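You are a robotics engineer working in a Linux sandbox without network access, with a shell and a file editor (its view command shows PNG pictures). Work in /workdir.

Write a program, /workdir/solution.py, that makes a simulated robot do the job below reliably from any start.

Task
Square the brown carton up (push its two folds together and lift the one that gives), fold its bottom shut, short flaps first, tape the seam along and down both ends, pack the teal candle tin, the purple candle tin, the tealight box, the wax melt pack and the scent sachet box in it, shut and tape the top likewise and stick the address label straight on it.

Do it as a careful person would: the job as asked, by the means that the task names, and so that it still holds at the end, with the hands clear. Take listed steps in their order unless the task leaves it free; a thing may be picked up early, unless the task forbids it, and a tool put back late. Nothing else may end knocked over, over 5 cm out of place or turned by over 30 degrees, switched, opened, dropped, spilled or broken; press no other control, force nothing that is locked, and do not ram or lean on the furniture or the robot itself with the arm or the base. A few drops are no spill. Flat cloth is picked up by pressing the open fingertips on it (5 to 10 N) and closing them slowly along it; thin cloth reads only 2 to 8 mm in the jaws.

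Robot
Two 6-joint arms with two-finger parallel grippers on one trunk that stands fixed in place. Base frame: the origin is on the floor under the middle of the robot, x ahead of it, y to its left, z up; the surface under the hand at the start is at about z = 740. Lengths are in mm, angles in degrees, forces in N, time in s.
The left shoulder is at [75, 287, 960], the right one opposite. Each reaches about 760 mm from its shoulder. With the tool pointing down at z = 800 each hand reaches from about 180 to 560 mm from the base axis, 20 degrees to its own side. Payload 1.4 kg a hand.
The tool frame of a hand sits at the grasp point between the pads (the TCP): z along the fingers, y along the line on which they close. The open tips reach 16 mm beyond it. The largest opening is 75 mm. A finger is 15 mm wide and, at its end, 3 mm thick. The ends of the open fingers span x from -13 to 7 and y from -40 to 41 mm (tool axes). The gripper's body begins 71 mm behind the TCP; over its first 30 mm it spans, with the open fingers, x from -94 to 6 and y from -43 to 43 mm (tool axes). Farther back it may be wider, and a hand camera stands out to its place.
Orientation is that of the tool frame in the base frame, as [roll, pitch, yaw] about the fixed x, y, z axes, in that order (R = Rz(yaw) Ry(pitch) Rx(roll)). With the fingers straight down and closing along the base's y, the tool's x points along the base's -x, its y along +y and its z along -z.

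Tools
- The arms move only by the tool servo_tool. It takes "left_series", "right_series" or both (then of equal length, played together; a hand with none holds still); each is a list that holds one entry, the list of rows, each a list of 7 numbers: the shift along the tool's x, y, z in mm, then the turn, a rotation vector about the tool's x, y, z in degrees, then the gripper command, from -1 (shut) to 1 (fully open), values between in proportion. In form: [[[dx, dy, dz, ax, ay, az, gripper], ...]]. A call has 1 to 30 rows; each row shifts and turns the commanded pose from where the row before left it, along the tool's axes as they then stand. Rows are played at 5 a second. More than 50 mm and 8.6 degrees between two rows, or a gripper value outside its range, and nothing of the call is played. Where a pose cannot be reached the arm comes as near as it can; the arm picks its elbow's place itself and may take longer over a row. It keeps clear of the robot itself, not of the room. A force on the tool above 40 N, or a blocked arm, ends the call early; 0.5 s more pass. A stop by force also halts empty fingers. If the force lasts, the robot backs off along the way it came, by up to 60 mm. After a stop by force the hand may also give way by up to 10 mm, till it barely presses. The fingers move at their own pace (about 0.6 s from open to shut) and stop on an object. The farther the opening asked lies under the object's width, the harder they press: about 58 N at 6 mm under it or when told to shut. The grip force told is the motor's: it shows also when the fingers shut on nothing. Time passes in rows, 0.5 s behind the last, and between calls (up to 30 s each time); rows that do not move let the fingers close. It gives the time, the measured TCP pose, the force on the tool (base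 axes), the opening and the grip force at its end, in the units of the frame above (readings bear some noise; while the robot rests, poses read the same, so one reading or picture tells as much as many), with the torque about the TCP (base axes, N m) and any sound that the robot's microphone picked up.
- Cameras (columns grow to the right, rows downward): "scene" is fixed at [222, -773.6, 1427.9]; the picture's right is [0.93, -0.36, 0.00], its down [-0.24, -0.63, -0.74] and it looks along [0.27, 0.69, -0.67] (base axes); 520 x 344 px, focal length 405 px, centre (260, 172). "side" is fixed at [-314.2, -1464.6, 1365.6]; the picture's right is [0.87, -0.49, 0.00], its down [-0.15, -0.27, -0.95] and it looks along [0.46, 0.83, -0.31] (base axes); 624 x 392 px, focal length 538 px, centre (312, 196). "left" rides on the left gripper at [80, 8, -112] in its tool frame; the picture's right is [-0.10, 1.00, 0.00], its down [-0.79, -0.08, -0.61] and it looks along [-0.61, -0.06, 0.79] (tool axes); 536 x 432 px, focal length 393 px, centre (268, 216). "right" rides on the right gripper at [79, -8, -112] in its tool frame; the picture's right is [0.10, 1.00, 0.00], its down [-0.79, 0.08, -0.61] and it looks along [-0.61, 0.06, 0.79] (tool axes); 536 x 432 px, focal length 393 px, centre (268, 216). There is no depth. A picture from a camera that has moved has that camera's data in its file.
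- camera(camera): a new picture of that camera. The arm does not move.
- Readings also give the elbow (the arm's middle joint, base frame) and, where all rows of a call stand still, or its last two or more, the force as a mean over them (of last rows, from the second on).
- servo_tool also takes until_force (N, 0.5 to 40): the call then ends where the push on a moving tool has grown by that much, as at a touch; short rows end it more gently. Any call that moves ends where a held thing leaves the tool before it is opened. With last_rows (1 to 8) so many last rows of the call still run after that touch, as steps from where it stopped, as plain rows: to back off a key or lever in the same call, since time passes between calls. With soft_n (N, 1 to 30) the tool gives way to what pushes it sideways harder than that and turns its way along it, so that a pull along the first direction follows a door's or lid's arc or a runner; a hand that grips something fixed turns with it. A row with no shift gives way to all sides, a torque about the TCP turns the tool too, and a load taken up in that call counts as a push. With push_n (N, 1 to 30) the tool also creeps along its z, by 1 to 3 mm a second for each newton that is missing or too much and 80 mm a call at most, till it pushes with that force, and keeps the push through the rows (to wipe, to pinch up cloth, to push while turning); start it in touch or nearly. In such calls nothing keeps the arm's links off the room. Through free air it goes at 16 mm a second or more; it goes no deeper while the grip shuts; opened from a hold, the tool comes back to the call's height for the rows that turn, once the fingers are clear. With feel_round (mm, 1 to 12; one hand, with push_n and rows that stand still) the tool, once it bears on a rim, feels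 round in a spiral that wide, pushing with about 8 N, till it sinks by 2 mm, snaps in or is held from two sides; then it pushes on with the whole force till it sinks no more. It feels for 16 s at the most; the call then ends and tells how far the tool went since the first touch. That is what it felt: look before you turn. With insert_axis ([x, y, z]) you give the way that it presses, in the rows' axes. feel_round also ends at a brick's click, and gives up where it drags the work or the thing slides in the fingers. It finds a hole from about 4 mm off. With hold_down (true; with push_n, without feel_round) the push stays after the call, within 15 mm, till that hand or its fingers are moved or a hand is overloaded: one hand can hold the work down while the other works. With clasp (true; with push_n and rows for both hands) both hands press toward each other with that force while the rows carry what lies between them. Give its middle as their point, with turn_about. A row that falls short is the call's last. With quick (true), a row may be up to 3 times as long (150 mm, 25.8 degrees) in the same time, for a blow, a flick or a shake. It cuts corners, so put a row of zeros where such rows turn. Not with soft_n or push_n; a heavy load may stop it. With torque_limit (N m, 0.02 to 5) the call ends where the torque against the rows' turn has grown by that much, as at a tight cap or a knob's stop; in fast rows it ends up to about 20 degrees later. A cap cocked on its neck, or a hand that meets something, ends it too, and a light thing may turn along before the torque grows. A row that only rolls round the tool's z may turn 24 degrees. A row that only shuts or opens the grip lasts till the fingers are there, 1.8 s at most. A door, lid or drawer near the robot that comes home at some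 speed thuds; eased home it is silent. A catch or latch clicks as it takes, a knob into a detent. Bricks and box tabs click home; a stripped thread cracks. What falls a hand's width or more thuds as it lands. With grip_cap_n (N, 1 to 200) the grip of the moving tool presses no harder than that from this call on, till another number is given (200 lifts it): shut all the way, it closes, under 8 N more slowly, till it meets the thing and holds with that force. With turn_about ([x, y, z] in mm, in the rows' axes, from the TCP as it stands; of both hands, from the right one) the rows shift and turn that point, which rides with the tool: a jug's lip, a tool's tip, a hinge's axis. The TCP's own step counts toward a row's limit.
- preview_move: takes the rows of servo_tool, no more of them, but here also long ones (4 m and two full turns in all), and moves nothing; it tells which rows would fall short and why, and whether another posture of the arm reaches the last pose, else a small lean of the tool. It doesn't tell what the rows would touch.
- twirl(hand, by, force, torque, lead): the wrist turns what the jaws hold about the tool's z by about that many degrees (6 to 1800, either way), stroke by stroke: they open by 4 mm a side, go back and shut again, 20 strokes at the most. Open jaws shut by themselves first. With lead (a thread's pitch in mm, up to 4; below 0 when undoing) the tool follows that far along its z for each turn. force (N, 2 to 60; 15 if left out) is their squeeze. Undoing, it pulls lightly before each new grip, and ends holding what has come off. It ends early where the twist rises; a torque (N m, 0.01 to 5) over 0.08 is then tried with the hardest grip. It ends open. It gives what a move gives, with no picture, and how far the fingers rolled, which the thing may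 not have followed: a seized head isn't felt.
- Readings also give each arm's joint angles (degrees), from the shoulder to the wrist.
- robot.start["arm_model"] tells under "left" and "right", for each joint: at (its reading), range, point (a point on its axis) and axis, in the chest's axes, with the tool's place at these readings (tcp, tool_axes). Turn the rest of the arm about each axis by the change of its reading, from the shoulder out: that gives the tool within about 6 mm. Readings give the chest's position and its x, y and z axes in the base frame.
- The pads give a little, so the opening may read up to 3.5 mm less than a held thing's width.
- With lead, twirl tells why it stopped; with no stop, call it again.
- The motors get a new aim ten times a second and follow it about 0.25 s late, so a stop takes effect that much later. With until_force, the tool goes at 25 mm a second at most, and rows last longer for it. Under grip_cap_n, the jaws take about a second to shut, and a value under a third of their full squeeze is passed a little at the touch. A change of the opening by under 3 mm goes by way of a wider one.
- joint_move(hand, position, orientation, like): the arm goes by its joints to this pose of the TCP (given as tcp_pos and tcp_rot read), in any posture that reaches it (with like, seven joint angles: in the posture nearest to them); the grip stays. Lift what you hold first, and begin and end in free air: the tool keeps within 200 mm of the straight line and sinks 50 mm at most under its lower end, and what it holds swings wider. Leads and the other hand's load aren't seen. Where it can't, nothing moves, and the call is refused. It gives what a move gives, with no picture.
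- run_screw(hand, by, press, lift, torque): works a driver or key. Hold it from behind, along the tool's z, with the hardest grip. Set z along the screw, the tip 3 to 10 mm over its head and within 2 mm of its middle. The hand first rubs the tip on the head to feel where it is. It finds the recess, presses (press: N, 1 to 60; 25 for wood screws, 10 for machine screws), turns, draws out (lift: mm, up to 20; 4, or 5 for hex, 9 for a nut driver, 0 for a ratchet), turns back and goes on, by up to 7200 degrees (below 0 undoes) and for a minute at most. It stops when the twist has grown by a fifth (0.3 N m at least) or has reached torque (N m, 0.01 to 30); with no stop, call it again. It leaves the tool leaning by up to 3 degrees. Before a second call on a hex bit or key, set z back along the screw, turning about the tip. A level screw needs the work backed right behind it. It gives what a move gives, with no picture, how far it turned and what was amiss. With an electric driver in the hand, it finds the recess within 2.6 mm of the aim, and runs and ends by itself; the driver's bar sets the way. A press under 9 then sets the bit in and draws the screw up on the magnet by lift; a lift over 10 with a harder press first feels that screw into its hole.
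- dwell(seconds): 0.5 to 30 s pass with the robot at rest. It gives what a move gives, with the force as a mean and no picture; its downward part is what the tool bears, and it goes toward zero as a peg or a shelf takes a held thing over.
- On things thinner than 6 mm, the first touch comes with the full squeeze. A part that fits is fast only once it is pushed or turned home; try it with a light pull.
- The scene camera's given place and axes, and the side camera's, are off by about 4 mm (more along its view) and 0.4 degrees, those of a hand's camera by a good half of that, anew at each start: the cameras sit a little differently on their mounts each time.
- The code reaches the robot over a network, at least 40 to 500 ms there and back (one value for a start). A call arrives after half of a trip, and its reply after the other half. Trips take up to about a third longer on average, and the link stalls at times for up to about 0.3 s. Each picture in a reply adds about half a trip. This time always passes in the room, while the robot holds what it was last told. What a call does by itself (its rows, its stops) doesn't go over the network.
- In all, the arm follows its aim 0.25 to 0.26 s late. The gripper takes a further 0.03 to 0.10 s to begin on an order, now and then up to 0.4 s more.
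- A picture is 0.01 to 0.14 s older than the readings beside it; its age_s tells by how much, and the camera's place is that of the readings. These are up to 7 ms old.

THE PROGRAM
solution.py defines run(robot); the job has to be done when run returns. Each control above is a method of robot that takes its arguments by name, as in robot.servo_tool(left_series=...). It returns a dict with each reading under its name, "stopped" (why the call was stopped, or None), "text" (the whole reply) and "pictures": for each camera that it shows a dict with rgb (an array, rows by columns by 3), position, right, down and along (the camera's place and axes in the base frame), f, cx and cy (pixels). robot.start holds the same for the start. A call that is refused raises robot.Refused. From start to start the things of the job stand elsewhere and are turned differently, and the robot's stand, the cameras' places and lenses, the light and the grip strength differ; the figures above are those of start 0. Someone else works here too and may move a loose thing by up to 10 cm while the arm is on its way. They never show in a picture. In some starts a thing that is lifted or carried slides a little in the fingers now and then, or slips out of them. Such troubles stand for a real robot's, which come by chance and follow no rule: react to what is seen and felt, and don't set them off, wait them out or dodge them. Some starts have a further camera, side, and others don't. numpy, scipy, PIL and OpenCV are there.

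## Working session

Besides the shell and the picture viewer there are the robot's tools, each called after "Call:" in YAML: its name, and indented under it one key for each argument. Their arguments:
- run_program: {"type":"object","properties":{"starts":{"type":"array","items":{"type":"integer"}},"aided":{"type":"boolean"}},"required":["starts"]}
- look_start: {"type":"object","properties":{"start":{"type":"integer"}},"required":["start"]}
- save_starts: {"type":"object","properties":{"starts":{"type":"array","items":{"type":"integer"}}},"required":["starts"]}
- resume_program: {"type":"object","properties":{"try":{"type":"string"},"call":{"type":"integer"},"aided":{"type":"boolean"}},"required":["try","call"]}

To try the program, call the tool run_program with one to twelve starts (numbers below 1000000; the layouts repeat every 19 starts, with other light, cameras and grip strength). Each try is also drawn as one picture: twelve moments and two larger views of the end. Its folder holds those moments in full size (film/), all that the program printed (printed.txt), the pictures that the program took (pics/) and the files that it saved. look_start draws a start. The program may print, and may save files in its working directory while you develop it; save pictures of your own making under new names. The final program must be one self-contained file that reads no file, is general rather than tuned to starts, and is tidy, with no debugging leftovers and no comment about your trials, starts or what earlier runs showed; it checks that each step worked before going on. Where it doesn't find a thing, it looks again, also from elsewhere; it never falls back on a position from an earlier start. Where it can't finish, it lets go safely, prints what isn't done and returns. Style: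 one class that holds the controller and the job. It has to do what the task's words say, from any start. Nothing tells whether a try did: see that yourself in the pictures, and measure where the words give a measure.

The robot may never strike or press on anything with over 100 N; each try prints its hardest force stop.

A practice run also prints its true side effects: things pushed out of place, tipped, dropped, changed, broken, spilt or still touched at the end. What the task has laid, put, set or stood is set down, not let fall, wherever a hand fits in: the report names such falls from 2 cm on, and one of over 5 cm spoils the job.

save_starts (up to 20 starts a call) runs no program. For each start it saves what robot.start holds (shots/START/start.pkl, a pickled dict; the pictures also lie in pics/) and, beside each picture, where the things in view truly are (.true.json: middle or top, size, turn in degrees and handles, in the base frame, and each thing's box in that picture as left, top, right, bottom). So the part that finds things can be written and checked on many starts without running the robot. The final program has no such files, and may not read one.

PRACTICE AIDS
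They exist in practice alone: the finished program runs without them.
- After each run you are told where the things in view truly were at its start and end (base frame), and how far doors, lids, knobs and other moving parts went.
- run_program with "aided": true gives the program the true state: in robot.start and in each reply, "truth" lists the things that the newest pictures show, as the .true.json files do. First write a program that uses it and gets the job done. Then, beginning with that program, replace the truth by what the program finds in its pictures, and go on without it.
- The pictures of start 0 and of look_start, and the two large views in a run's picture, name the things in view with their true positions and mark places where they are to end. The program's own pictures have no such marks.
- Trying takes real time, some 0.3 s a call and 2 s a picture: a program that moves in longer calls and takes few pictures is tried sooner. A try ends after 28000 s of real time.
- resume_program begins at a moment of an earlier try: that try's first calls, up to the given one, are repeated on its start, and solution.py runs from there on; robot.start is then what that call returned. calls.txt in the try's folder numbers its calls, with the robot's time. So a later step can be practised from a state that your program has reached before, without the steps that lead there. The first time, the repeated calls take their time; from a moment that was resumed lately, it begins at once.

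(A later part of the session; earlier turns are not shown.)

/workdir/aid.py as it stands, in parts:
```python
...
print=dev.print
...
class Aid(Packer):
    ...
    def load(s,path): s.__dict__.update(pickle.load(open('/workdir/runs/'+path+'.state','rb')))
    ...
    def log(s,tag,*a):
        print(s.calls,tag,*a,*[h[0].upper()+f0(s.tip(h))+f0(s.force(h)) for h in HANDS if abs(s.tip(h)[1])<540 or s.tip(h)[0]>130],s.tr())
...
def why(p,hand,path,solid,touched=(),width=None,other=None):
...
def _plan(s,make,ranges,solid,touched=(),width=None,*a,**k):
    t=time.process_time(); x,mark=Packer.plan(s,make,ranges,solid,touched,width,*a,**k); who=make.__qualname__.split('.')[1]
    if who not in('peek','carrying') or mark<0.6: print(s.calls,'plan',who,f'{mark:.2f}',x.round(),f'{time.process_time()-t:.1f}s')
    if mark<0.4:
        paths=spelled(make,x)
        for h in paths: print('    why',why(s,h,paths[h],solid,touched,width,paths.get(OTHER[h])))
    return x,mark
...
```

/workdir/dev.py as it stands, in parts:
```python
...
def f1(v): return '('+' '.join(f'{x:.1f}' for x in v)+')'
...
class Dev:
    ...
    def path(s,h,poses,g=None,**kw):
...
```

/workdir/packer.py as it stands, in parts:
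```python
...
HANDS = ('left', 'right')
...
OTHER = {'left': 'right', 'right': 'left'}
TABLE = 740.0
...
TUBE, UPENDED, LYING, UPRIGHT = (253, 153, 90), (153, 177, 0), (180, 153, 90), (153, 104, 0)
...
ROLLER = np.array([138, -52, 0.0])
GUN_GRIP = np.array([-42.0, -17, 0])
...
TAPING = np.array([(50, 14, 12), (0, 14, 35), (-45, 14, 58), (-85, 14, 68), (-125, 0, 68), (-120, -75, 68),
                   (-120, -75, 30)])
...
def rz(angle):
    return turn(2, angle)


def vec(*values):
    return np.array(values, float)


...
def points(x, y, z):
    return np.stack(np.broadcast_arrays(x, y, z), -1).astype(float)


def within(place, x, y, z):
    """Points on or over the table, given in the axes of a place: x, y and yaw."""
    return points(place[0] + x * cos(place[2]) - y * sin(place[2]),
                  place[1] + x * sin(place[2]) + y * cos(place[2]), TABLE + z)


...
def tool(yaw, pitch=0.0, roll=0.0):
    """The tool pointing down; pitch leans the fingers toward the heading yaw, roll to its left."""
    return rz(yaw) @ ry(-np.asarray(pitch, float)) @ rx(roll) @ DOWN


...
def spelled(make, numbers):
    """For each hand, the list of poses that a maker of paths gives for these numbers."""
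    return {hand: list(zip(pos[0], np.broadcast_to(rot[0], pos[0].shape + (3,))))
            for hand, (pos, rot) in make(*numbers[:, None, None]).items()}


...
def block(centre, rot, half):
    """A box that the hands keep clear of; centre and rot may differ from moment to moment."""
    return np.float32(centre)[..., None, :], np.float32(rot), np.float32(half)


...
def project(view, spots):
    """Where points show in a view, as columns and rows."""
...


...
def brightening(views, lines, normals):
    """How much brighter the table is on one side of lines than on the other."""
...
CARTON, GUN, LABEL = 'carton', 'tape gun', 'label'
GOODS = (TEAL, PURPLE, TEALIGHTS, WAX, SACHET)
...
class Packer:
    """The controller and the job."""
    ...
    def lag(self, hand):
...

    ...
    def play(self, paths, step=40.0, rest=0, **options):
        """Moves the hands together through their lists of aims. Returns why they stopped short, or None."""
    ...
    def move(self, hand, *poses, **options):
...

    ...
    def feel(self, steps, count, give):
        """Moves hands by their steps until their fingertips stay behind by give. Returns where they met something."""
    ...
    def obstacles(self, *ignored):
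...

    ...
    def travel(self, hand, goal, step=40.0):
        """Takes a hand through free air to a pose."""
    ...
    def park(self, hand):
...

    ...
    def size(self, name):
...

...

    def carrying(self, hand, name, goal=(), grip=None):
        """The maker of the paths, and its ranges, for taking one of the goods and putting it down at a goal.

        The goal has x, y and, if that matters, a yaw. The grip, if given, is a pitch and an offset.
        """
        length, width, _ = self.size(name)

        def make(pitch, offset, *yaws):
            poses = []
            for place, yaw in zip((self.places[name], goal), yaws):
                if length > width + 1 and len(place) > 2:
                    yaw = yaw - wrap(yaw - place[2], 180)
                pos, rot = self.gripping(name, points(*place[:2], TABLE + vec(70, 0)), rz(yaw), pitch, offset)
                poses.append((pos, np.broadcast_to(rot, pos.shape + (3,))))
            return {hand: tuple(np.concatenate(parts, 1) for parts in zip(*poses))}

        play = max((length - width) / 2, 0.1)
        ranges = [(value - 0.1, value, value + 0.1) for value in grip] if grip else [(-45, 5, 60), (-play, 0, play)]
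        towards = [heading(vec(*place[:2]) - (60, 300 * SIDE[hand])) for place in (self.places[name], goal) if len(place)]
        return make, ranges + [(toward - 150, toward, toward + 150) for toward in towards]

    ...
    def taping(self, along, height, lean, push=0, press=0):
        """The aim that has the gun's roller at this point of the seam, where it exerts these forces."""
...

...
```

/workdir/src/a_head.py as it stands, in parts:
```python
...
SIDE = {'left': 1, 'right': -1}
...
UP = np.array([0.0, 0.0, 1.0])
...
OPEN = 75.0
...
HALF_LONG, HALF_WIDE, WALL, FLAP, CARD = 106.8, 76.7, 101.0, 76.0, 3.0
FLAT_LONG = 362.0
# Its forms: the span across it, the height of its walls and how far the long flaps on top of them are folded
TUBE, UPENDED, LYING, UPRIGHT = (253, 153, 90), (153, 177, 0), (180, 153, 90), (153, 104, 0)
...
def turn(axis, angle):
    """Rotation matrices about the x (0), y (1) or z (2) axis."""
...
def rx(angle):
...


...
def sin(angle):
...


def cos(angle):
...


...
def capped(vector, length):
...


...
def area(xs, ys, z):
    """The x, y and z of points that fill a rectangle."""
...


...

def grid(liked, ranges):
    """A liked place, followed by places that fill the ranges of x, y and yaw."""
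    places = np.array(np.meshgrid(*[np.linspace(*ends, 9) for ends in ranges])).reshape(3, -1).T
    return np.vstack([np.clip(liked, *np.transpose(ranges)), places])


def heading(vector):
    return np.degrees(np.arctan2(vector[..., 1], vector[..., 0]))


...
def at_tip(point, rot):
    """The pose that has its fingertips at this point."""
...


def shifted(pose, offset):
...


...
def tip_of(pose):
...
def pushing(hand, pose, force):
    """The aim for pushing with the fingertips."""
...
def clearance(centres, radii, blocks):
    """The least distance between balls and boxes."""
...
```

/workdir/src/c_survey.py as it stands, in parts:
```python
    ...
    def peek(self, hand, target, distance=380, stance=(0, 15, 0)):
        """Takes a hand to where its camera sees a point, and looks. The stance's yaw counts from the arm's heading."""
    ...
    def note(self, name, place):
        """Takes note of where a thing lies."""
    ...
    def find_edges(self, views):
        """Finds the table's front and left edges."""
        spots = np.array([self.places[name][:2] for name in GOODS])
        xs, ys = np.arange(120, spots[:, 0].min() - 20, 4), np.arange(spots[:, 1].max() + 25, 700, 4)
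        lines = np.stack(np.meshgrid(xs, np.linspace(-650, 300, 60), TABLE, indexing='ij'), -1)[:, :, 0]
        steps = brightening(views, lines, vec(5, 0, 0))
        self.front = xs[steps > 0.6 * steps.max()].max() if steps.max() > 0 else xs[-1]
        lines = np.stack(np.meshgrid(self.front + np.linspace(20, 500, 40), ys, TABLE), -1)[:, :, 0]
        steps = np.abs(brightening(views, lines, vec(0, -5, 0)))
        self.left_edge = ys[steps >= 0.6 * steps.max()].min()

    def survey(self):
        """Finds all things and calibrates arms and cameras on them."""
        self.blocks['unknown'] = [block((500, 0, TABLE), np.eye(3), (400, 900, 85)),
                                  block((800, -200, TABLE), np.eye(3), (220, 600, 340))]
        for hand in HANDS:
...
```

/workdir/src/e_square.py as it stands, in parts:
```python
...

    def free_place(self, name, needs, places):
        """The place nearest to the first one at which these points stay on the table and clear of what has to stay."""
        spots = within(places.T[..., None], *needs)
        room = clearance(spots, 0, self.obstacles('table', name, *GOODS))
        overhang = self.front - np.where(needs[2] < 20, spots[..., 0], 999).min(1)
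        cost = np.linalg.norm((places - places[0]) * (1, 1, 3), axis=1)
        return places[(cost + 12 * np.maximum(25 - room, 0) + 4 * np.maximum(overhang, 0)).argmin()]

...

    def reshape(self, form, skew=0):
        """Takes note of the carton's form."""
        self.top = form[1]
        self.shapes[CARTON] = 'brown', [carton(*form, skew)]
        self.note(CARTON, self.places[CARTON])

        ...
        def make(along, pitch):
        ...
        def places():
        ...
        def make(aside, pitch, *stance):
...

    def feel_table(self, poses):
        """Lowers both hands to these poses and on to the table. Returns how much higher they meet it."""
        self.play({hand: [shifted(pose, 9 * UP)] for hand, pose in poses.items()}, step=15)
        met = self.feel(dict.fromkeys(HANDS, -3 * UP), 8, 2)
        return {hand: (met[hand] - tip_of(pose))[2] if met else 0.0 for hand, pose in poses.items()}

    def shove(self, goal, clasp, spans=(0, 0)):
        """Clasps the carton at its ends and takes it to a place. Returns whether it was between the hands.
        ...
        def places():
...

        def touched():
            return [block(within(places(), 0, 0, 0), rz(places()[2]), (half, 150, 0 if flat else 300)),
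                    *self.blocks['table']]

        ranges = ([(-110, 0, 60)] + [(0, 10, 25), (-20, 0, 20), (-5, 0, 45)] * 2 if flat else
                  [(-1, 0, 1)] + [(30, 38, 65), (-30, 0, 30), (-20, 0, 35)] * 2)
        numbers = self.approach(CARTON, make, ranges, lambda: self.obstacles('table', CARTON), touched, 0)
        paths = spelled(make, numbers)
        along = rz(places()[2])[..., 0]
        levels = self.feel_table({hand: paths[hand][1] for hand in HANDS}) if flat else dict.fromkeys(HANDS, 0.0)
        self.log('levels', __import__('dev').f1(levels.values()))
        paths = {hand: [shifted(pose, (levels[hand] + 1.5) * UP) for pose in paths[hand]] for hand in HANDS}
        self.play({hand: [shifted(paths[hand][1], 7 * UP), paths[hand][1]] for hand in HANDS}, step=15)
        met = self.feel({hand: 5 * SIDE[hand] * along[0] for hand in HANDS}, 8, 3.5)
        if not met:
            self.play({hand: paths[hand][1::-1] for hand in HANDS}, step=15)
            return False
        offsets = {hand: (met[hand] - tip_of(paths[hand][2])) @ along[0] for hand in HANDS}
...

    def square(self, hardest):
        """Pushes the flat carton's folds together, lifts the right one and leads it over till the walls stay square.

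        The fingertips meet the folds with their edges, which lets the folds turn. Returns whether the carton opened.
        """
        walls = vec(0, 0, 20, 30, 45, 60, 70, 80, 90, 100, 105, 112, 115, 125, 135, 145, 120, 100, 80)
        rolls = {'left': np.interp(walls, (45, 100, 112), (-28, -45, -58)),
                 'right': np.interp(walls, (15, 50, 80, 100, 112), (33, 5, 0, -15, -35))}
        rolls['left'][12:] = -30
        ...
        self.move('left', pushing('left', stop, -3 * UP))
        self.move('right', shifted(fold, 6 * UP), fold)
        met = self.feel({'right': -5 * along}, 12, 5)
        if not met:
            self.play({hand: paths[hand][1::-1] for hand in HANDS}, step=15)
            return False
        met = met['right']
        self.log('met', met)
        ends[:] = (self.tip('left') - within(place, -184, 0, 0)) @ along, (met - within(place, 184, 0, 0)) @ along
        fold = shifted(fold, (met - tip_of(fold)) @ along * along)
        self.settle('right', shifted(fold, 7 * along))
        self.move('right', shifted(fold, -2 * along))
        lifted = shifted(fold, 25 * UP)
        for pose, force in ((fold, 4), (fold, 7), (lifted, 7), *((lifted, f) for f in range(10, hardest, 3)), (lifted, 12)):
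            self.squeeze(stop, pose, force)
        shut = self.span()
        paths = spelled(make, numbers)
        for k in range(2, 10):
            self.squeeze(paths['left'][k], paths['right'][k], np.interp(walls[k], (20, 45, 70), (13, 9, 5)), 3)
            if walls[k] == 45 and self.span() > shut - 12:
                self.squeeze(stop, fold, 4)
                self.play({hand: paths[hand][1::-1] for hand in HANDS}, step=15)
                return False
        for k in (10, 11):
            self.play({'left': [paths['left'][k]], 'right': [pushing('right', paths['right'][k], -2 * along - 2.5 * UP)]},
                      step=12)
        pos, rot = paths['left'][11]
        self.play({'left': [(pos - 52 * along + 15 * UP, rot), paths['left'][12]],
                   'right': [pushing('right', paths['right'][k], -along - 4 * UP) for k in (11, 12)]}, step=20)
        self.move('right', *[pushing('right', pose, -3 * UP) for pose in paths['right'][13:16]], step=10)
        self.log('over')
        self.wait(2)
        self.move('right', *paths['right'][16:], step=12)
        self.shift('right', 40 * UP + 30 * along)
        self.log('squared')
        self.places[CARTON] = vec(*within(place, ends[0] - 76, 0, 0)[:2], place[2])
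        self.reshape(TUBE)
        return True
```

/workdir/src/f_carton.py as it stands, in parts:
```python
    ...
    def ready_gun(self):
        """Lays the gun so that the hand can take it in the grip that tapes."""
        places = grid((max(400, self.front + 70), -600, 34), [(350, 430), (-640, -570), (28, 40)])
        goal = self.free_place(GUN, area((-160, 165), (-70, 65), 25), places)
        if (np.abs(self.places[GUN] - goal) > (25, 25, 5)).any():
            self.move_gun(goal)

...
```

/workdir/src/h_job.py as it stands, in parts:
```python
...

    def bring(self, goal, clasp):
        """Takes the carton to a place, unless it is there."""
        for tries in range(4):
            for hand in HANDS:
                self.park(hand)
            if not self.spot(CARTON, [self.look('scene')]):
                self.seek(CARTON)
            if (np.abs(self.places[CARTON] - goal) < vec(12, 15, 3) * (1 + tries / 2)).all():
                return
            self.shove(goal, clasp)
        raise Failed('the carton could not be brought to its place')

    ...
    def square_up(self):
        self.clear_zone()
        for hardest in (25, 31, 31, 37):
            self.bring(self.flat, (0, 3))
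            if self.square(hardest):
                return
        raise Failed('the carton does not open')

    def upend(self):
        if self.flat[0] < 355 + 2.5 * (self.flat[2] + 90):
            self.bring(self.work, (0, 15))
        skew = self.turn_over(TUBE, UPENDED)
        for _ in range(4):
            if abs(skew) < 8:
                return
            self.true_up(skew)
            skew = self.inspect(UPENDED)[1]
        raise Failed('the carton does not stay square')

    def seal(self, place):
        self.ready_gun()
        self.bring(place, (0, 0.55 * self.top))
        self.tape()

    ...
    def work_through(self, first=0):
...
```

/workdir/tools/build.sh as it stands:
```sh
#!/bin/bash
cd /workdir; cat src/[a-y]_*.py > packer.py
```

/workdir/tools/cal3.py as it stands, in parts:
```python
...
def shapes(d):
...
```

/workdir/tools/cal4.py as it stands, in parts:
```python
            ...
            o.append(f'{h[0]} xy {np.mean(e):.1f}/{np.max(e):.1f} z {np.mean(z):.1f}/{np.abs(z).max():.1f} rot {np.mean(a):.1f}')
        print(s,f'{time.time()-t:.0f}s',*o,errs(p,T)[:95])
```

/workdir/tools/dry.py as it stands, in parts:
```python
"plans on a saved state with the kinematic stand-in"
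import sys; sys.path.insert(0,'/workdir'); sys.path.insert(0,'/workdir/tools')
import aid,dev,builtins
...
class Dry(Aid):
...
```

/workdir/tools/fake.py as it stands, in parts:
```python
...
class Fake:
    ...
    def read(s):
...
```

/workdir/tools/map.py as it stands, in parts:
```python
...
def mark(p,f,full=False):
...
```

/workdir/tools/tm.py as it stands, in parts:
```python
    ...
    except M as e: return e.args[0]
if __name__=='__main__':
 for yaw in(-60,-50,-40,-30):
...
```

```bash
cd /workdir; sed -i 's/self\.last\b/self.final/g' src/e_square.py src/h_job.py; tools/build.sh
cat > tools/whole.py <<'E'
"the whole job on the kinematic stand-in; prints the low marks"
import sys,glob; sys.path.insert(0,'/workdir/tools')
from dry import *
class W(Dry):
    def __init__(s,path):
        super().__init__(path); s.seen=[]; s.low=[]; s.w={}; s.gun_home=s.places[GUN]
    def survey(s): pass
    def save(s,n): s.low.append('|'+n)
    def plan(s,make,ranges,solid,touched=(),width=None):
        x,m=Packer.plan(s,make,ranges,solid,touched,width); who=make.__qualname__.split('.')[1]
        if m<0.55 and who not in('peek','carrying','stage') or s.inap and who=='carrying' and m<0.55:
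            s.low.append(f'{who}:{m:.2f}')
            if m<LOUD:
                paths=spelled(make,x)
                for h in paths: s.low.append('\n     '+why(s,h,paths[h],solid,touched,width,paths.get(OTHER[h]))+'\n')
        return x,m
    inap=False
    def approach(s,name,*a,**k):
        s.inap=True; s.name=name
        try: return super().approach(name,*a,**k)
        finally: s.inap=False
    def width(s,h): return s.grip[h] if s.grip[h] else (s.size(s.name)[1] if s.name in GOODS else 22 if s.name==GUN else 2.5)
    name=None
    def inspect(s,*forms):
        for h in HANDS: s.park(h)
        s.reshape(forms[0]); return forms[0],0
    def find_seam(s): pass
    def align_roller(s):
        s.roller=(ROLLER-GUN_GRIP)@tool(*s.mount[1:]); s.travel('right',s.taping(150,25,0))
    def tape_up(s): s.move('right',s.taping(145,-68,0)); s.move('right',s.taping(120,14,0)); s.move('right',s.taping(45,14,12)); return 14
    def tape_down(s,level):
        for r in TAPING: s.move('right',s.taping(*r))
        s.move('right',s.taping(-150,-65,45))
    def span(s): s.k=getattr(s,'k',0)+1; return -20*s.k if s.sq else 0
    sq=False
    def square(s,h): s.sq=True; r=super().square(h); s.sq=False; return r
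LOUD=0.2
if __name__=='__main__':
  for n in sys.argv[1:]:
    d=sorted(glob.glob(f'/workdir/runs/*_start{n}/survey.state'))[-1]; p=W(d.split('runs/')[1][:-6]); t=time.time()
    try: p.work_through()
    except Exception: p.low.append(traceback.format_exc(limit=-3)[-400:])
    print(n,'flat',p.flat.round(),'work',p.work.round(),'final',p.final.round(),f'{time.time()-t:.0f}s\n  ',' '.join(p.low).replace('|survey ','').replace('|teal |purple |tealight |wax |scent','|goods'))
E
(python tools/whole.py 0 1 2 3 4 5 6 7 8 > view/w1.txt 2>&1 &  python tools/whole.py 9 10 11 12 13 14 15 16 > view/w2.txt 2>&1; wait); cat view/w1.txt view/w2.txt | grep -v '^$' | cut -c1-220
```

```text
Traceback (most recent call last):
  File "/workdir/tools/whole.py", line 40, in <module>
    d=sorted(glob.glob(f'/workdir/runs/*_start{n}/survey.state'))[-1]; p=W(d.split('runs/')[1][:-6]); t=time.time()
                                                                         ~^^^^^^^^^^^^^^^^^^^^^^^^^^
  File "/workdir/tools/whole.py", line 6, in __init__
    super().__init__(path); s.seen=[]; s.low=[]; s.w={}; s.gun_home=s.places[GUN]
    ~~~~~~~~~~~~~~~~^^^^^^
  File "/workdir/tools/dry.py", line 10, in __init__
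    r=Fake(17,dict(st['command'])); Packer.__init__(s,r); s.__dict__.update(st); s.state=r.start; s.state['stopped']=None; r.s['stopped']=None
                                    ~~~~~~~~~~~~~~~^^^^^
  File "/workdir/packer.py", line 618, in __init__
    self.grip = {hand: OPEN if self.width(hand) > OPEN - 5 else 0.0 for hand in HANDS}
                               ~~~~~~~~~~^^^^^^
  File "/workdir/tools/whole.py", line 22, in width
    def width(s,h): return s.grip[h] if s.grip[h] else (s.size(s.name)[1] if s.name in GOODS else 22 if s.name==GUN else 2.5)
                                        ^^^^^^
AttributeError: 'W' object has no attribute 'grip'
Traceback (most recent call last):
  File "/workdir/tools/whole.py", line 40, in <module>
    d=sorted(glob.glob(f'/workdir/runs/*_start{n}/survey.state'))[-1]; p=W(d.split('runs/')[1][:-6]); t=time.time()
                                                                         ~^^^^^^^^^^^^^^^^^^^^^^^^^^
  File "/workdir/tools/whole.py", line 6, in __init__
    super().__init__(path); s.seen=[]; s.low=[]; s.w={}; s.gun_home=s.places[GUN]
    ~~~~~~~~~~~~~~~~^^^^^^
  File "/workdir/tools/dry.py", line 10, in __init__
    r=Fake(17,dict(st['command'])); Packer.__init__(s,r); s.__dict__.update(st); s.state=r.start; s.state['stopped']=None; r.s['stopped']=None
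                                    ~~~~~~~~~~~~~~~^^^^^
  File "/workdir/packer.py", line 618, in __init__
    self.grip = {hand: OPEN if self.width(hand) > OPEN - 5 else 0.0 for hand in HANDS}
                               ~~~~~~~~~~^^^^^^
  File "/workdir/tools/whole.py", line 22, in width
    def width(s,h): return s.grip[h] if s.grip[h] else (s.size(s.name)[1] if s.name in GOODS else 22 if s.name==GUN else 2.5)
                                        ^^^^^^
AttributeError: 'W' object has no attribute 'grip'
```

```bash
cd /workdir; sed -i 's/    name=None/    name=None; grip={"left":75,"right":75}/' tools/whole.py
cat > tools/w.sh <<'E'
#!/bin/bash
cd /workdir; tools/build.sh; export OMP_NUM_THREADS=1; A=(); B=(); k=0; for s in "$@"; do if ((k++%2)); then B+=($s); else A+=($s); fi; done
python tools/whole.py ${A[@]} > view/w1.txt 2>&1 & python tools/whole.py ${B[@]} > view/w2.txt 2>&1; wait
cat view/w1.txt view/w2.txt | grep -v -E '^ *$|^ +[~^]+$' | sed 's/fake: out of range/OOR/' | uniq -w 8 | cut -c1-220
E
chmod +x tools/w.sh; tools/w.sh 0 1 2 3 4 5 6 7 8 9 10 11 12 13 14 15 16
```

```text
0 flat [ 375. -215.  -88.] work [ 400. -160.  -56.] final [ 435. -200.  -64.] 17s
   |square |upend |shut |tape |upright |goods folding:0.05 
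     left slack 36@12 q[ 53.  40.  78.  34. 102.  -2.]; solid 64 robot ball -1 moment 10; touched 11 7 ball -23 moment 10; gap 41@8
     right slack 40@0 q[-5. 27. 82. 47. 60. -9.]; solid 59 table ball -49 moment 10; touched 0 5 ball -11 moment 9; gap 41@8
 |shut2 |tape2
2 flat [ 363. -276.  -79.] work [ 405. -230.  -61.] final [ 425. -220.  -66.] 22s
   |square shove:-0.48 
     left slack 34@8 q[ 49.  44. 110. -13.  82.  84.]; solid 16 label ball -29 moment 2; touched 19 0 ball -41 moment 3; gap 214@3
     right slack 22@2 q[-19.  26. 138.  -1.  51. -15.]; solid 47 robot ball -10 moment 2; touched -5 0 ball -4 moment 10; gap 214@3
 |upend folding:0.20 
     left slack 3@10 q[56. 60. 37. 63. 88. -4.]; solid 54 robot ball -1 moment 10; touched 2 1 ball -42 moment 10; gap 30@8
     right slack 23@0 q[-17.  19.  75.  65.  60. -40.]; solid 84 robot ball -1 moment 0; touched 4 5 ball -15 moment 10; gap 30@8
 |shut |tape |upright |goods folding:0.53 |shut2 |tape2
4 flat [ 397. -221.  -90.] work [ 400. -160.  -56.] final [ 435. -200.  -64.] 18s
   |square |upend folding:0.54 |shut |tape |upright |teal |purple |tealight |wax carrying:0.45 |scent folding:0.02 
     left slack 36@11 q[ 57.  45.  78.  32. 115.   8.]; solid 63 robot ball -1 moment 10; touched 12 1 ball -41 moment 2; gap 27@8
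     right slack 40@9 q[ 10.  23. 120.   3.  80.  -1.]; solid 59 table ball -49 moment 10; touched 0 5 ball -11 moment 11; gap 27@8
 |shut2 |tape2
6 flat [ 363. -194.  -96.] work [ 400. -160.  -56.] final [ 435. -200.  -64.] 18s
   |square stand_up:0.46 |upend folding:0.47 |shut |tape |upright |goods |shut2 |tape2
8 flat [ 346. -208. -100.] work [ 400. -160.  -56.] final [ 435. -200.  -64.] 24s
   shove:0.25 |square stand_up:0.37 |upend folding:0.54 |shut |tape |upright |goods |shut2 |tape2
10 flat [ 400. -215.  -88.] work [ 400. -160.  -56.] final [ 435. -200.  -64.] 20s
   |square |upend folding:0.52 |shut |tape |upright |teal |purple |tealight carrying:0.46 |wax |scent |shut2 |tape2
12 flat [ 363. -194.  -86.] work [ 400. -160.  -56.] final [ 435. -200.  -64.] 20s
   |square shove:-0.02 
     left slack 29@11 q[ 44.  19. 131.  -4.  83.  81.]; solid 26 robot ball -10 moment 10; touched 15 0 ball -41 moment 4; gap 214@6
     right slack 13@2 q[ -1.  22. 147. -20.  62.  12.]; solid 41 robot ball -10 moment 2; touched -0 0 ball -5 moment 9; gap 214@6
 |upend folding:0.54 |shut |tape |upright |goods |shut2 |tape2
14 flat [ 380. -221.  -86.] work [ 390. -215.  -60.] final [ 425. -235.  -65.] 4s
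   shove:-0.08 
     left slack 13@2 q[ 56.  67.  53.  38. 100.  83.]; solid 16 label ball -29 moment 6; touched 35 table ball -42 moment 1; gap 121@0
     right slack -0@0 q[-25.  72.  27.  61.  76. -34.]; solid -1 tape gun ball -35 moment 1; touched 38 0 ball -42 moment 2; gap 121@0
 ()}, width)
  File "/workdir/packer.py", line 887, in gather
    self.travel(hand, poses[hand])
  File "/workdir/packer.py", line 816, in travel
    raise Failed(f'the {hand} hand cannot reach where it has to go')
packer.Failed: the right hand cannot reach where it has to go
16 flat [ 431. -215.  -88.] work [ 446. -114.  -53.] final [ 438. -198.  -64.] 0s
   /packer.py", line 1902, in square_up
    self.clear_zone()
  File "/workdir/packer.py", line 1237, in clear_zone
    self.set_aside(name, self.places[name][:2])
  File "/workdir/packer.py", line 1224, in set_aside
    raise Failed(f'there is no free spot for the {name}')
packer.Failed: there is no free spot for the tealight box
1 flat [ 380. -208.  -82.] work [ 390. -170.  -56.] final [ 428. -235.  -64.] 19s
   |square |upend folding:0.55 |shut |tape |upright |goods folding:0.36 |shut2 hold_aside:0.34 |tape2
3 flat [ 375. -215.  -88.] work [ 390. -215.  -61.] final [ 425. -235.  -67.] 5s
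   square:-1.80 
     left slack 18@11 q[ 32.  52. 135. -70.  62.  52.]; solid -27 label ball -30 moment 11; touched 6 table ball -17 moment 11; gap 57@15
     right slack 14@14 q[ 38.  46.  77.  74. 120.  28.]; solid 13 tape gun ball -25 moment 1; touched 29 table ball -41 moment 1; gap 57@15
 le', CARTON),
                            lambda: self.blocks['table'], 0)
  File "/workdir/tools/whole.py", line 20, in approach
    try: return super().approach(name,*a,**k)
  File "/workdir/packer.py", line 1084, in approach
    raise Failed(f'there is no room for the hands at the {name}')
packer.Failed: there is no room for the hands at the carton
5 flat [ 404. -215.  -88.] work [ 400. -160.  -56.] final [ 435. -200.  -64.] 0s
   packer.py", line 1902, in square_up
    self.clear_zone()
  File "/workdir/packer.py", line 1237, in clear_zone
    self.set_aside(name, self.places[name][:2])
  File "/workdir/packer.py", line 1224, in set_aside
    raise Failed(f'there is no free spot for the {name}')
packer.Failed: there is no free spot for the wax melt pack
7 flat [ 431. -215.  -88.] work [ 434. -126.  -54.] final [ 435. -200.  -64.] 9s
   |square |upend folding:0.50 |shut take_gun:0.50 |tape |upright |teal |purple |tealight carrying:-4.83 
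     left slack -99@0 q[  4.  nan  nan  nan  47. -33.]; gap nan@0
        lambda: self.blocks['table'], min(width + 24, OPEN), [hand])
  File "/workdir/tools/whole.py", line 20, in approach
    try: return super().approach(name,*a,**k)
  File "/workdir/packer.py", line 1084, in approach
    raise Failed(f'there is no room for the hands at the {name}')
packer.Failed: there is no room for the hands at the wax melt pack
9 flat [ 363. -194.  -93.] work [ 400. -160.  -56.] final [ 435. -200.  -64.] 19s
   |square |upend |shut |tape |upright |goods |shut2 |tape2
11 flat [ 295. -221. -100.] work [ 400. -160.  -56.] final [ 435. -200.  -64.] 6s
   |square shove:-0.66 
     left slack 27@11 q[ 41.  20. 133.  -9.  78.  85.]; solid 15 purple candle tin ball -34 moment 10; touched 17 0 ball -41 moment 3; gap 214@2
     right slack 3@2 q[ -7.  12. 157.  -9.  69.  32.]; solid -10 robot ball -10 moment 1; touched -7 0 ball -4 moment 9; gap 214@2
 CARTON, make, ranges, lambda: self.obstacles('table', CARTON), touched, 0)
  File "/workdir/tools/whole.py", line 20, in approach
    try: return super().approach(name,*a,**k)
  File "/workdir/packer.py", line 1084, in approach
    raise Failed(f'there is no room for the hands at the {name}')
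packer.Failed: there is no room for the hands at the carton
13 flat [ 375. -215.  -88.] work [ 400. -160.  -56.] final [ 435. -200.  -64.] 0s
   /packer.py", line 1902, in square_up
    self.clear_zone()
  File "/workdir/packer.py", line 1237, in clear_zone
    self.set_aside(name, self.places[name][:2])
  File "/workdir/packer.py", line 1224, in set_aside
    raise Failed(f'there is no free spot for the {name}')
packer.Failed: there is no free spot for the tealight box
15 flat [ 375. -215.  -88.] work [ 390. -200.  -59.] final [ 425. -228.  -62.] 19s
   |square |upend folding:0.48 |shut |tape |upright |goods folding:0.46 |shut2 hold_aside:0.34 |tape2
```

```bash
cd /workdir; cat > tools/t.py <<'E'
import sys,glob,json,pickle; sys.path.insert(0,'/workdir')
from aid import *
ims=[]
for s in (5,13,16):
    st=pickle.load(open(f'runs/076_start{s}/survey.state','rb')); F=sorted(glob.glob(f'runs/076_start{s}/pics/*_left.png'))+sorted(glob.glob(f'runs/076_start{s}/pics/*_scene.png'))
    for f in (F[-1],F[1],F[2]):
        j=json.load(open(f[:-3]+'json')); j=j.get('camera',j) if isinstance(j.get('camera'),dict) else j
        v=SimpleNamespace(focus=j['f'],centre=vec(j['cx'],j['cy']),camera=(vec(*j['position']),np.array([j[k] for k in('right','down','along')]).T)); im=cv2.imread(f)
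        for y in (st['left_edge'],400,500):
            P=project(v,points(np.linspace(st['front'],st['front']+500,20),y,TABLE)); cv2.polylines(im,[np.int32(P)],False,(0,255,0) if y<400 else (255,0,0),1)
        ims.append(cv2.resize(im,(420,320)))
cv2.imwrite('view/a.png',np.vstack([np.hstack(ims[k:k+3]) for k in(0,3,6)]))
E
python tools/t.py
```

```text
(no output)
```

View /workdir/view/a.png

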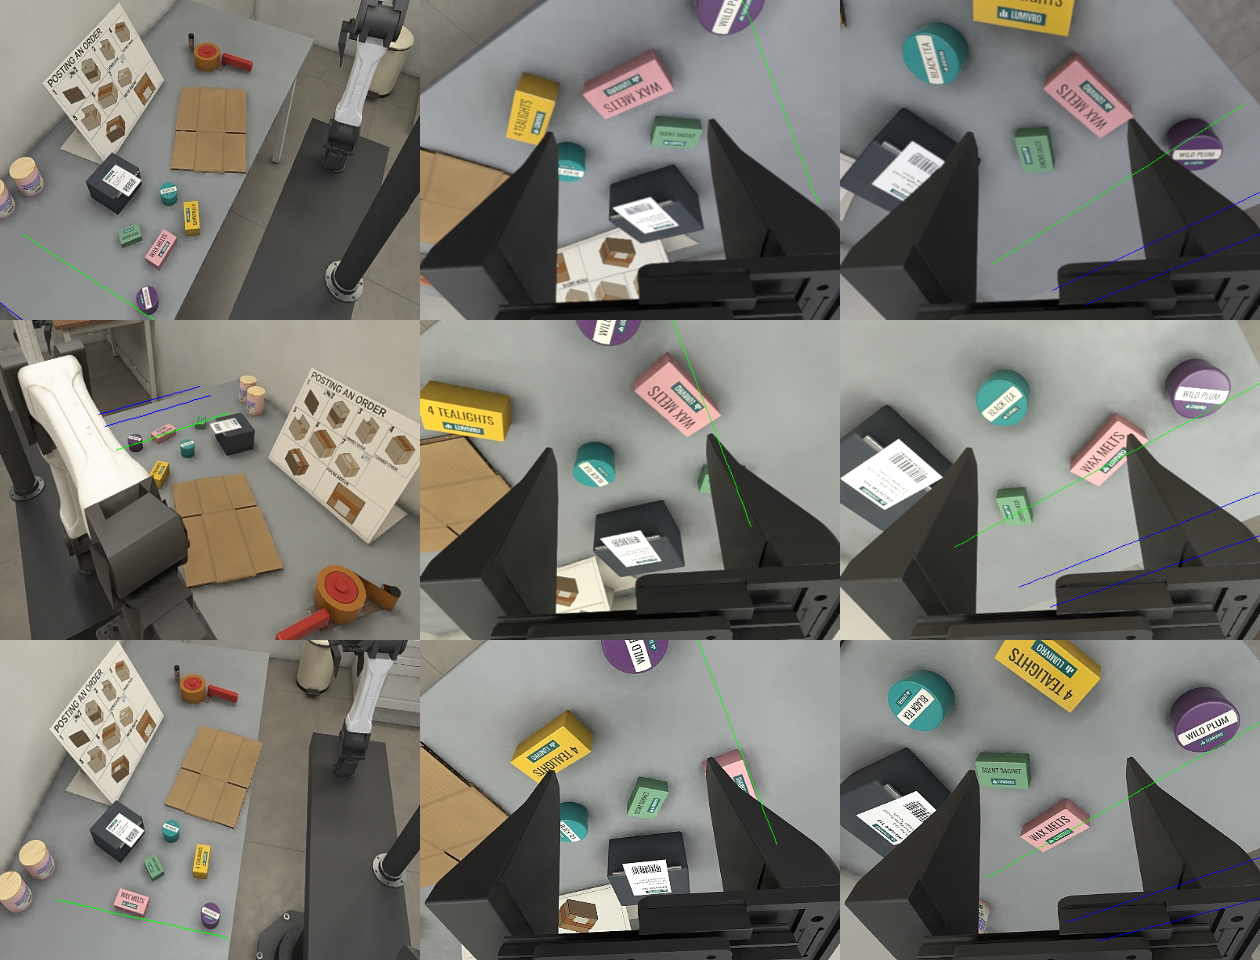

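```bash
cd /workdir; cat > tools/t.py <<'E'
import sys; sys.path.insert(0,'/workdir/tools')
from map import *
p=Dry('074_start3/survey')
for k in GOODS: del p.blocks[k]
for yaw in(-100,-94,-88,-82):
    print('yaw',yaw)
    for x in(255,275,295,315,335,355):
        o=[]
        for y in(-320,-290,-260,-230):
            p.places[CARTON]=vec(x,y,yaw); a=mark(p,lambda:p.square(25)); o.append(f'{a:5.2f}')
        print(x,*o,sep='  ')
E
python tools/t.py
```

```text
yaw -100
255   0.55   0.08  -0.27  -0.70
275   0.27   0.19  -0.74  -0.79
295  -0.18  -0.54  -0.77  -0.78
315  -0.70  -1.60  -2.30  -1.90
335  -0.76  -1.83  -2.54  -2.93
355  -0.78  -1.83  -2.83  -2.99
yaw -94
255   0.69   0.33   0.31  -0.47
275   0.60   0.21  -0.32  -0.71
295   0.44   0.14  -0.79  -0.80
315   0.44  -0.21  -0.78  -0.79
335  -0.77  -1.20  -1.34  -1.35
355  -0.77  -1.83  -2.81  -2.24
yaw -88
255  -0.83  -0.83  -0.83  -0.83
275   0.48   0.42   0.30  -0.44
295   0.59   0.34  -0.32  -0.69
315   0.42   0.07  -0.37  -0.81
335  -0.56  -0.74  -0.79  -0.80
355  -1.56  -1.16  -0.86  -0.87
yaw -82
255  -1.83  -1.82  -1.82  -2.45
275  -1.53  -1.53  -1.53  -1.53
295  -0.25  -0.25  -0.25  -0.52
315  -0.73  -0.74  -0.35  -0.64
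335  -1.55  -1.16  -0.35  -0.62
355  -1.96  -1.15  -0.51  -0.82
```

```bash
cd /workdir; python - <<'E'
s=open('src/e_square.py').read()
s=s.replace("""            return [block(within(places(), 0, 0, 0), rz(places()[2]), (half, 150, 0 if flat else 300)),
                    *self.blocks['table']]""","""            height = 0 if flat else self.shapes[CARTON][1][0][:, 2].max() + spans[0] / 2
            return [block(within(places(), 0, 0, 0), rz(places()[2]), (half, 150, height)), *self.blocks['table']]""")
open('src/e_square.py','w').write(s)
E
tools/build.sh; cat > tools/t.py <<'E'
import sys; sys.path.insert(0,'/workdir/tools')
from map import *
p=Dry('074_start3/survey')
for k in GOODS: del p.blocks[k]
for yaw in(-100,-94,-88):
    print('yaw',yaw)
    for x in(255,275,295,315,335):
        o=[]
        for y in(-320,-290,-230):
            p.places[CARTON]=vec(*within((x,y,yaw),-76,0,0)[:2],yaw); p.reshape(TUBE); o.append('/'.join(f'{mark(p,lambda:p.shove(g,(v,15))):5.2f}' for g,v in ((vec(390,-215,-61),0),(vec(370,-230,-85),0),(vec(370,-230,-85),45))))
        print(x,*o,sep='  ')
E
python tools/t.py
```

```text
yaw -100
255   0.38/ 0.78/ 0.30   0.38/ 0.79/ 0.33   0.24/ 0.78/ 0.13
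275   0.36/ 0.87/ 0.33   0.39/ 0.85/ 0.32   0.22/ 0.87/-0.46
295   0.60/ 0.93/ 0.31   0.60/ 0.92/ 0.33   0.05/ 0.31/-0.79
315   0.87/ 0.95/ 0.31   0.48/ 0.77/ 0.00  -0.21/-0.21/-1.19
335   0.85/ 0.90/ 0.32   0.42/ 0.53/-0.12  -0.71/-0.70/-1.19
yaw -94
255   0.37/-0.04/ 0.07   0.37/-0.04/ 0.06   0.34/-0.04/ 0.07
275   0.56/ 0.34/ 0.24   0.44/ 0.34/ 0.25   0.33/ 0.34/ 0.21
295   0.64/ 0.86/ 0.33   0.63/ 0.84/ 0.31   0.16/ 0.79/-0.23
315   0.88/ 0.95/ 0.32   0.67/ 0.94/ 0.33   0.12/ 0.46/-0.66
335   0.85/ 0.95/ 0.31   0.47/ 0.75/ 0.14  -0.23/-0.23/-1.49
yaw -88
255   0.33/-0.32/-0.19   0.26/-0.29/-0.18   0.29/-0.30/-0.25
275   0.35/-0.15/ 0.06   0.40/-0.13/ 0.06   0.31/-0.21/ 0.04
295   0.59/ 0.08/ 0.20   0.63/ 0.08/ 0.20   0.45/ 0.08/ 0.21
315   0.76/ 0.47/ 0.31   0.72/ 0.48/ 0.32   0.13/ 0.60/-0.29
335   0.91/ 0.86/ 0.32   0.66/ 0.86/ 0.28   0.25/ 0.74/-0.60
```

```bash
cd /workdir; python - <<'E'
s=open('src/e_square.py').read()
a=s.index("    def free_place"); b=s.index("    def reshape")
s=s[:a]+'''    def free_places(self, name, needs, places, dislike=0):
        """These places, those in front that are near the first and keep some points on the table and clear of things."""
        spots = within(places.T[..., None], *needs)
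        room = clearance(spots, 0, self.obstacles('table', name, *GOODS))
        overhang = self.front - np.where(needs[2] < 20, spots[..., 0], 999).min(1)
        cost = np.linalg.norm((places - places[0]) * (1, 1, 3), axis=1) + dislike
        return places[(cost + 12 * np.maximum(25 - room, 0) + 4 * np.maximum(overhang, 0)).argsort()]

    def lay_out(self):
        """Chooses the places for the work, for its end and for squaring the carton, and the zone that they take up."""
        turning = np.hstack([area((-80, 80), (-50, 50), 10), area((-100, 100), (-75, 140), 25),
                             area((-150, 150), (-100, 60), 40)])
        taping = np.hstack([turning, area((-220, -110), (-32, 32), 50), area((110, 200), (-32, 32), 40)])
        out = np.clip(self.front - 310, 0, 50)
        places = grid((400 + out, -160 + out, 0), [(390, 450), (-230, -110), (-1, 1)])
        places[:, 2] += -56 + 0.06 * (places[:, 0] - 400) + 0.1 * np.minimum(places[:, 1] + 170, 0)
        self.work = self.free_places(CARTON, taping, places)[0]
        self.final = self.free_places(CARTON, taping, grid((435, -200, -64), [(425, 450), (-235, -175), (-67, -62)]))[0]
        places = grid((max(self.front + 100, 375), -215, -88), [(285, 435), (-320, -200), (-98, -78)], 6)
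        tried = []
        for place in self.free_places(CARTON, area((-181, 181), (-60, 125), 10), places, 70 * cramped(places.T))[:150]:
            tried.append((self.plan(*self.opening(place), self.obstacles('table', CARTON, *GOODS),
                                    self.blocks['table'], 0)[1], place))
            if tried[-1][0] > 0.8:
                break
        self.flat = max(tried, key=lambda trial: trial[0])[1]
        swept = [within(self.work, *turning), within(self.flat, *area((-310, 280), (-15, 95), 0)),
                 within(self.places[GUN], *area((-170, 130), (-70, 60), 0))]
        swept += [within(self.flat + share * (self.places[CARTON] - self.flat), *area((-181, 181), (-125, 125), 0))
                  for share in (0, 0.5, 1)]
        self.zone = np.vstack(swept)[:, :2]

'''+s[b:]
a=s.index("    def feel_table"); b=s.index("    def span")
s=s[:a]+'''    def feel_level(self, poses):
        """Lowers hands to these poses and on till they touch. Returns how much higher that is."""
        self.play({hand: [shifted(pose, 9 * UP)] for hand, pose in poses.items()}, step=15)
        met = self.feel(dict.fromkeys(poses, -3 * UP), 9, 2)
        return {hand: (met[hand] - tip_of(pose))[2] if met else 0.0 for hand, pose in poses.items()}

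    def between(self, goal, shares):
        """The x, y and yaw of places on the carton's way to a goal."""
        return self.places[CARTON][:, None] + np.outer(goal - self.places[CARTON], shares)

    def drag(self, goal):
        """Presses the right hand's open fingers on the flat carton and draws it to a place."""
        shares, heights = vec(0, 0, 0.25, 0.5, 0.75, 1, 1), vec(70, 9, 9, 9, 9, 9, 70)

        def make(along, across, yaw, pitch):
            places = self.between(goal, shares)
            return {'right': at_tip(within(places, along, across, heights), tool(places[2] + yaw, pitch))}

        numbers = self.approach(CARTON, make, [(-110, 0, 110), (-70, 0, 70), (0, 90, 180), (-10, 10, 40)],
                                lambda: self.obstacles('table', CARTON), lambda: [], OPEN)
        path = spelled(make, numbers)['right']
        level = self.feel_level({'right': path[1]})['right']
        pull = capped(path[5][0] - path[1][0], 15) / 5
        self.move('right', *[pushing('right', shifted(pose, level * UP), share * pull - 9 * UP)
                             for pose, share in zip(path[1:6], shares[1:] > 0)], step=15)
        self.log('dragged', level, self.lag('right'))
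        self.move('right', shifted(self.pose('right'), 8 * UP), path[6], step=15)
        self.note(CARTON, goal)

    def shove(self, goal, clasp, spans=(0, 0)):
        """Clasps the squared carton at its ends and takes it to a place.

        clasp is a point on the ends: across the carton and over the table. With spans, which tell how far it
        spans across before and after, it is tipped over its far edge on the way.
        """
        angles = vec(0, 0, 0, 15, 30, 45, 57, 68, 79, 90, 90, 90)
        shares = np.minimum(angles / (0.7 * heading(vec(clasp[1], spans[0] / 2 - clasp[0])) if spans[0] else 79), 1)
        out = HALF_LONG + vec(40, 20, *[3] * 8, 30, 45)
        rise = vec(70, 0, 0, 0, 0, 0, -1, -2, -3, -3, 0, 60) if spans[0] else vec(70, 0, 0, *[4] * 6, 1, 1, 60)
        angles *= spans[0] > 0

        def make(*stances):
            places = self.between(goal, shares)
            near = clasp[0] - spans[0] / 2
            across = near * cos(angles) + clasp[1] * sin(angles) + spans[0] / 2 - shares * sum(spans) / 2
            height = clasp[1] * cos(angles) - near * sin(angles) + rise + 1.5
            return {hand: at_tip(within(places, -SIDE[hand] * out, across + 5 * (angles == 90), height),
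                                 rz(places[2] + 90) @ rx(-SIDE[hand] * stances[3 * k])
                                 @ tool(*stances[3 * k + 1:3 * k + 3])) for k, hand in enumerate(HANDS)}

        def touched():
            places, height = self.between(goal, shares), self.shapes[CARTON][1][0][:, 2].max() + spans[0] / 2
            return [block(within(places, 0, 0, 0), rz(places[2]), (HALF_LONG, 150, height)), *self.blocks['table']]

        paths = spelled(make, self.approach(CARTON, make, [(30, 38, 65), (-30, 0, 30), (-20, 0, 35)] * 2,
                                            lambda: self.obstacles('table', CARTON), touched, 0))
        along = rz(self.between(goal, shares)[2])[..., 0]
        self.play({hand: paths[hand][1:2] for hand in HANDS}, step=15)
        met = self.feel({hand: 5 * SIDE[hand] * along[0] for hand in HANDS}, 8, 3.5)
        if not met:
            self.play({hand: paths[hand][1::-1] for hand in HANDS}, step=15)
            return
        offsets = {hand: (met[hand] - tip_of(paths[hand][2])) @ along[0] for hand in HANDS}
        self.log('met', __import__('dev').f1(offsets.values()))
        spare = (offsets['right'] - offsets['left']) / 2
        aims = {}
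        for hand in HANDS:
            shifts = offsets[hand] * (1 - shares) - SIDE[hand] * spare * shares
            paths[hand] = [shifted(pose, shift * way) for pose, shift, way in zip(paths[hand], shifts, along)]
            aims[hand] = [pushing(hand, pose, SIDE[hand] * 5.0 * way + 0.4 * UP)
                          for pose, way in zip(paths[hand], along)]
        self.play({hand: aims[hand][2:10] for hand in HANDS}, step=12)
        self.log('shoved', round(self.span() - 2 * HALF_LONG, 1))
        self.play({hand: paths[hand][9:] for hand in HANDS}, step=15)
        self.log('released')
        self.note(CARTON, goal)

'''+s[b:]
a=s.index("    def square(self"); b=s.index("        paths = spelled(make, numbers)\n        place = self.places[CARTON]")
s=s[:a]+'''    def opening(self, place=None, ends=(0, 0)):
        """The maker of the paths that square the carton, and its ranges. ends tells how far its folds are off."""
        rolls = {'left': np.interp(OPENING, (45, 100, 112), (-28, -45, -58)),
                 'right': np.interp(OPENING, (15, 50, 80, 100, 112), (33, 5, 0, -15, -35))}
        rolls['left'][12:] = -30
        rolls['right'][12:] = -35
        beyond = np.interp(OPENING, (15, 50, 80, 100, 105), (0, 7, 7, 14, 20))
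        beyond[12:] = 15
        left = np.array([[-196, 70], [-196, 2]] + [[-186, 3]] * 10 + [[-300, 90]] * 7)
        right = np.stack([29 + 150 * cos(OPENING), 7 + 150 * sin(OPENING)], -1)
        right[:2] = (198, 70), (198, 2)

        def make(*stances):
            flat = self.places[CARTON] if place is None else place
            paths = {}
            for k, (hand, tips) in enumerate((('left', left), ('right', right))):
                rot = rz(flat[2] + 90) @ rx(rolls[hand]) @ tool(*stances[2 * k:2 * k + 2])
                tips = within(flat, tips[:, 0] + ends[k], 0, tips[:, 1])
                paths[hand] = at_tip(tips + (hand == 'right') * beyond[:, None] * rot[..., 2], rot)
            return paths

        return make, [(-12, 0, 12), (-5, 0, 30)] * 2

    def square(self, hardest):
        """Pushes the flat carton's folds together, lifts the right one and leads it over till the walls stay square.

        The fingertips meet the folds with their edges, which lets the folds turn. Returns whether the carton opened.
        """
        make, ranges = self.opening()
        numbers = self.approach(CARTON, make, ranges, lambda: self.obstacles('table', CARTON),
                                lambda: self.blocks['table'], 0)
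'''+s[b:]
s=s.replace("levels = self.feel_table(","levels = self.feel_level(").replace("ends[:] = (self.tip","ends = (self.tip")
s=s.replace("""        shut = self.span()
        paths = spelled(make, numbers)""","""        shut = self.span()
        paths = spelled(self.opening(place, ends)[0], numbers)""").replace("np.interp(walls[k]","np.interp(OPENING[k]").replace("if walls[k] == 45","if OPENING[k] == 45")
s=s.replace("within(place, ends[0] - 76, 0, 0)","within(place, ends[0] - 60, 0, 0)")
open('src/e_square.py','w').write(s)

s=open('src/a_head.py').read()
s=s.replace('''def grid(liked, ranges):''','''def grid(liked, ranges, count=9):''').replace("np.linspace(*ends, 9) for ends in ranges","np.linspace(*ends, count) for ends in ranges")
s=s.replace('''def heading(vector):''','''def cramped(place):
    """Whether a carton that is squared at this place lies too near the robot to be stood up from there."""
    return place[0] < 360 + 2.5 * (place[2] + 90)


def heading(vector):''')
s=s.replace("FLAT_LONG = 362.0\n","# The angles through which its right wall is led to square it\nOPENING = np.array([0, 0, 20, 30, 45, 60, 70, 80, 90, 100, 105, 112, 115, 125, 135, 145, 120, 100, 80.0])\n")
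open('src/a_head.py','w').write(s)

s=open('src/h_job.py').read()
s=s.replace("def bring(self, goal, clasp):","def bring(self, goal, height=0):").replace('''"""Takes the carton to a place, unless it is there."""''','''"""Takes the carton to a place, unless it is there. A squared one is clasped at this height."""''')
s=s.replace("            self.shove(goal, clasp)\n","            if height:\n                self.shove(goal, (0, height))\n            else:\n                self.drag(goal)\n")
s=s.replace("self.bring(self.flat, (0, 3))","self.bring(self.flat)").replace("if self.flat[0] < 355 + 2.5 * (self.flat[2] + 90):","if cramped(self.flat):").replace("self.bring(self.work, (0, 15))","self.bring(self.work, 15)").replace("self.bring(place, (0, 0.55 * self.top))","self.bring(place, 0.55 * self.top)")
open('src/h_job.py','w').write(s)
s=open('src/f_carton.py').read()
s=s.replace("goal = self.free_place(GUN, area((-160, 165), (-70, 65), 25), places)","goal = self.free_places(GUN, area((-160, 165), (-70, 65), 25), places)[0]")
open('src/f_carton.py','w').write(s)

s=open('src/c_survey.py').read()
a=s.index("        spots = np.array([self.places[name][:2] for name in GOODS])"); b=s.index("    def survey")
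s=s[:a]+'''        spots = np.array([self.places[name][:2] for name in GOODS])
        xs, ys = np.arange(120, spots[:, 0].min() - 20, 4), np.arange(spots[:, 1].max() + 60, 700, 4)
        lines = np.stack(np.meshgrid(xs, np.linspace(-650, 300, 60), TABLE, indexing='ij'), -1)[:, :, 0]
        steps = brightening(views, lines, vec(5, 0, 0))
        self.front = xs[steps > 0.6 * steps.max()].max() if steps.max() > 0 else xs[-1]
        view = self.peek('left', vec(self.front + 170, ys[0] + 110, TABLE), 450)
        self.park('left')
        lines = np.stack(np.meshgrid(self.front + np.linspace(20, 350, 60), ys, TABLE), -1)[:, :, 0]
        steps = np.abs(brightening([view], lines, vec(0, -5, 0)))
        self.left_edge = ys[steps >= 0.6 * steps.max()].min()
        self.log('edge', self.left_edge, steps.max().round(3), np.median(steps).round(3))

'''+s[b:]
open('src/c_survey.py','w').write(s)
E
sed -i "s/if who not in('peek','carrying') or mark<0.6:/if who=='opening' and not hasattr(s,'zone'): return x,mark\n    if who not in('peek','carrying') or mark<0.6:/" aid.py
sed -i "s/s.gun_home=s.places\[GUN\]/s.gun_home=s.places[GUN]; s.left_edge=max(s.left_edge,s.places[CARTON][1]+670); s.__dict__.pop('zone')/; s/if m<0.55 and who not in('peek','carrying','stage')/if m<0.55 and hasattr(s,'zone') and who not in('peek','carrying','stage')/" tools/whole.py
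tools/w.sh 2 3 5 6 8 11 12 13 14 16
```

```text
2 flat [ 375. -272.  -86.] work [ 405. -230.  -61.] final [ 425. -220.  -66.] 33s
   opening:-0.24 
     left slack 35@12 q[ 33.  17. 125.   6.  77.  44.]; solid -4 teal candle tin ball -42 moment 10; touched 13 table ball -17 moment 11; gap 66@15
     right slack 10@0 q[-36.  55.  66.  78.  62. -43.]; solid 28 tape gun ball -25 moment 1; touched 29 table ball -41 moment 1; gap 66@15
 |square |upend folding:0.19 
     left slack 3@10 q[56. 60. 36. 63. 89. -4.]; solid 53 robot ball -1 moment 10; touched 2 1 ball -42 moment 10; gap 36@8
     right slack 29@0 q[-15.  15.  80.  59.  64. -38.]; solid 86 robot ball -1 moment 0; touched 4 3 ball -42 moment 2; gap 36@8
 |shut |tape |upright |goods |shut2 |tape2
5 flat [ 404. -215.  -88.] work [ 400. -160.  -56.] final [ 435. -200.  -64.] 1s
   packer.py", line 1928, in square_up
    self.clear_zone()
  File "/workdir/packer.py", line 1246, in clear_zone
    self.set_aside(name, self.places[name][:2])
  File "/workdir/packer.py", line 1233, in set_aside
    raise Failed(f'there is no free spot for the {name}')
packer.Failed: there is no free spot for the wax melt pack
8 flat [ 375. -215.  -88.] work [ 400. -160.  -56.] final [ 435. -200.  -64.] 17s
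   |square |upend folding:0.54 |shut |tape |upright |goods folding:0.43 |shut2 |tape2
12 flat [ 375. -215.  -88.] work [ 400. -160.  -56.] final [ 435. -200.  -64.] 14s
   |square |upend folding:0.49 |shut |tape |upright |goods |shut2 |tape2
14 flat [ 375. -224.  -86.] work [ 390. -215.  -60.] final [ 425. -235.  -65.] 19s
   |square |upend folding:0.41 |shut |tape |upright |goods |shut2 hold_aside:0.51 |tape2
3 flat [ 285. -320.  -86.] work [ 390. -215.  -61.] final [ 425. -235.  -67.] 284s
   opening:0.44 |square shove:0.42 |upend folding:0.43 |shut |tape |upright |goods |shut2 |tape2
6 flat [ 375. -215.  -88.] work [ 400. -160.  -56.] final [ 435. -200.  -64.] 16s
   |square |upend |shut |tape |upright |goods |shut2 |tape2
11 flat [ 375. -200.  -98.] work [ 400. -160.  -56.] final [ 435. -200.  -64.] 29s
   |square |upend folding:0.52 |shut |tape |upright |goods |shut2 |tape2
13 flat [ 375. -215.  -88.] work [ 400. -160.  -56.] final [ 435. -200.  -64.] 18s
   |square |upend folding:0.48 |shut |tape |upright |goods |shut2 |tape2
16 flat [ 435. -215.  -88.] work [ 446. -114.  -53.] final [ 438. -198.  -64.] 17s
   |square |upend folding:0.51 |shut |tape |upright |goods folding:0.41 |shut2 |tape2
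```

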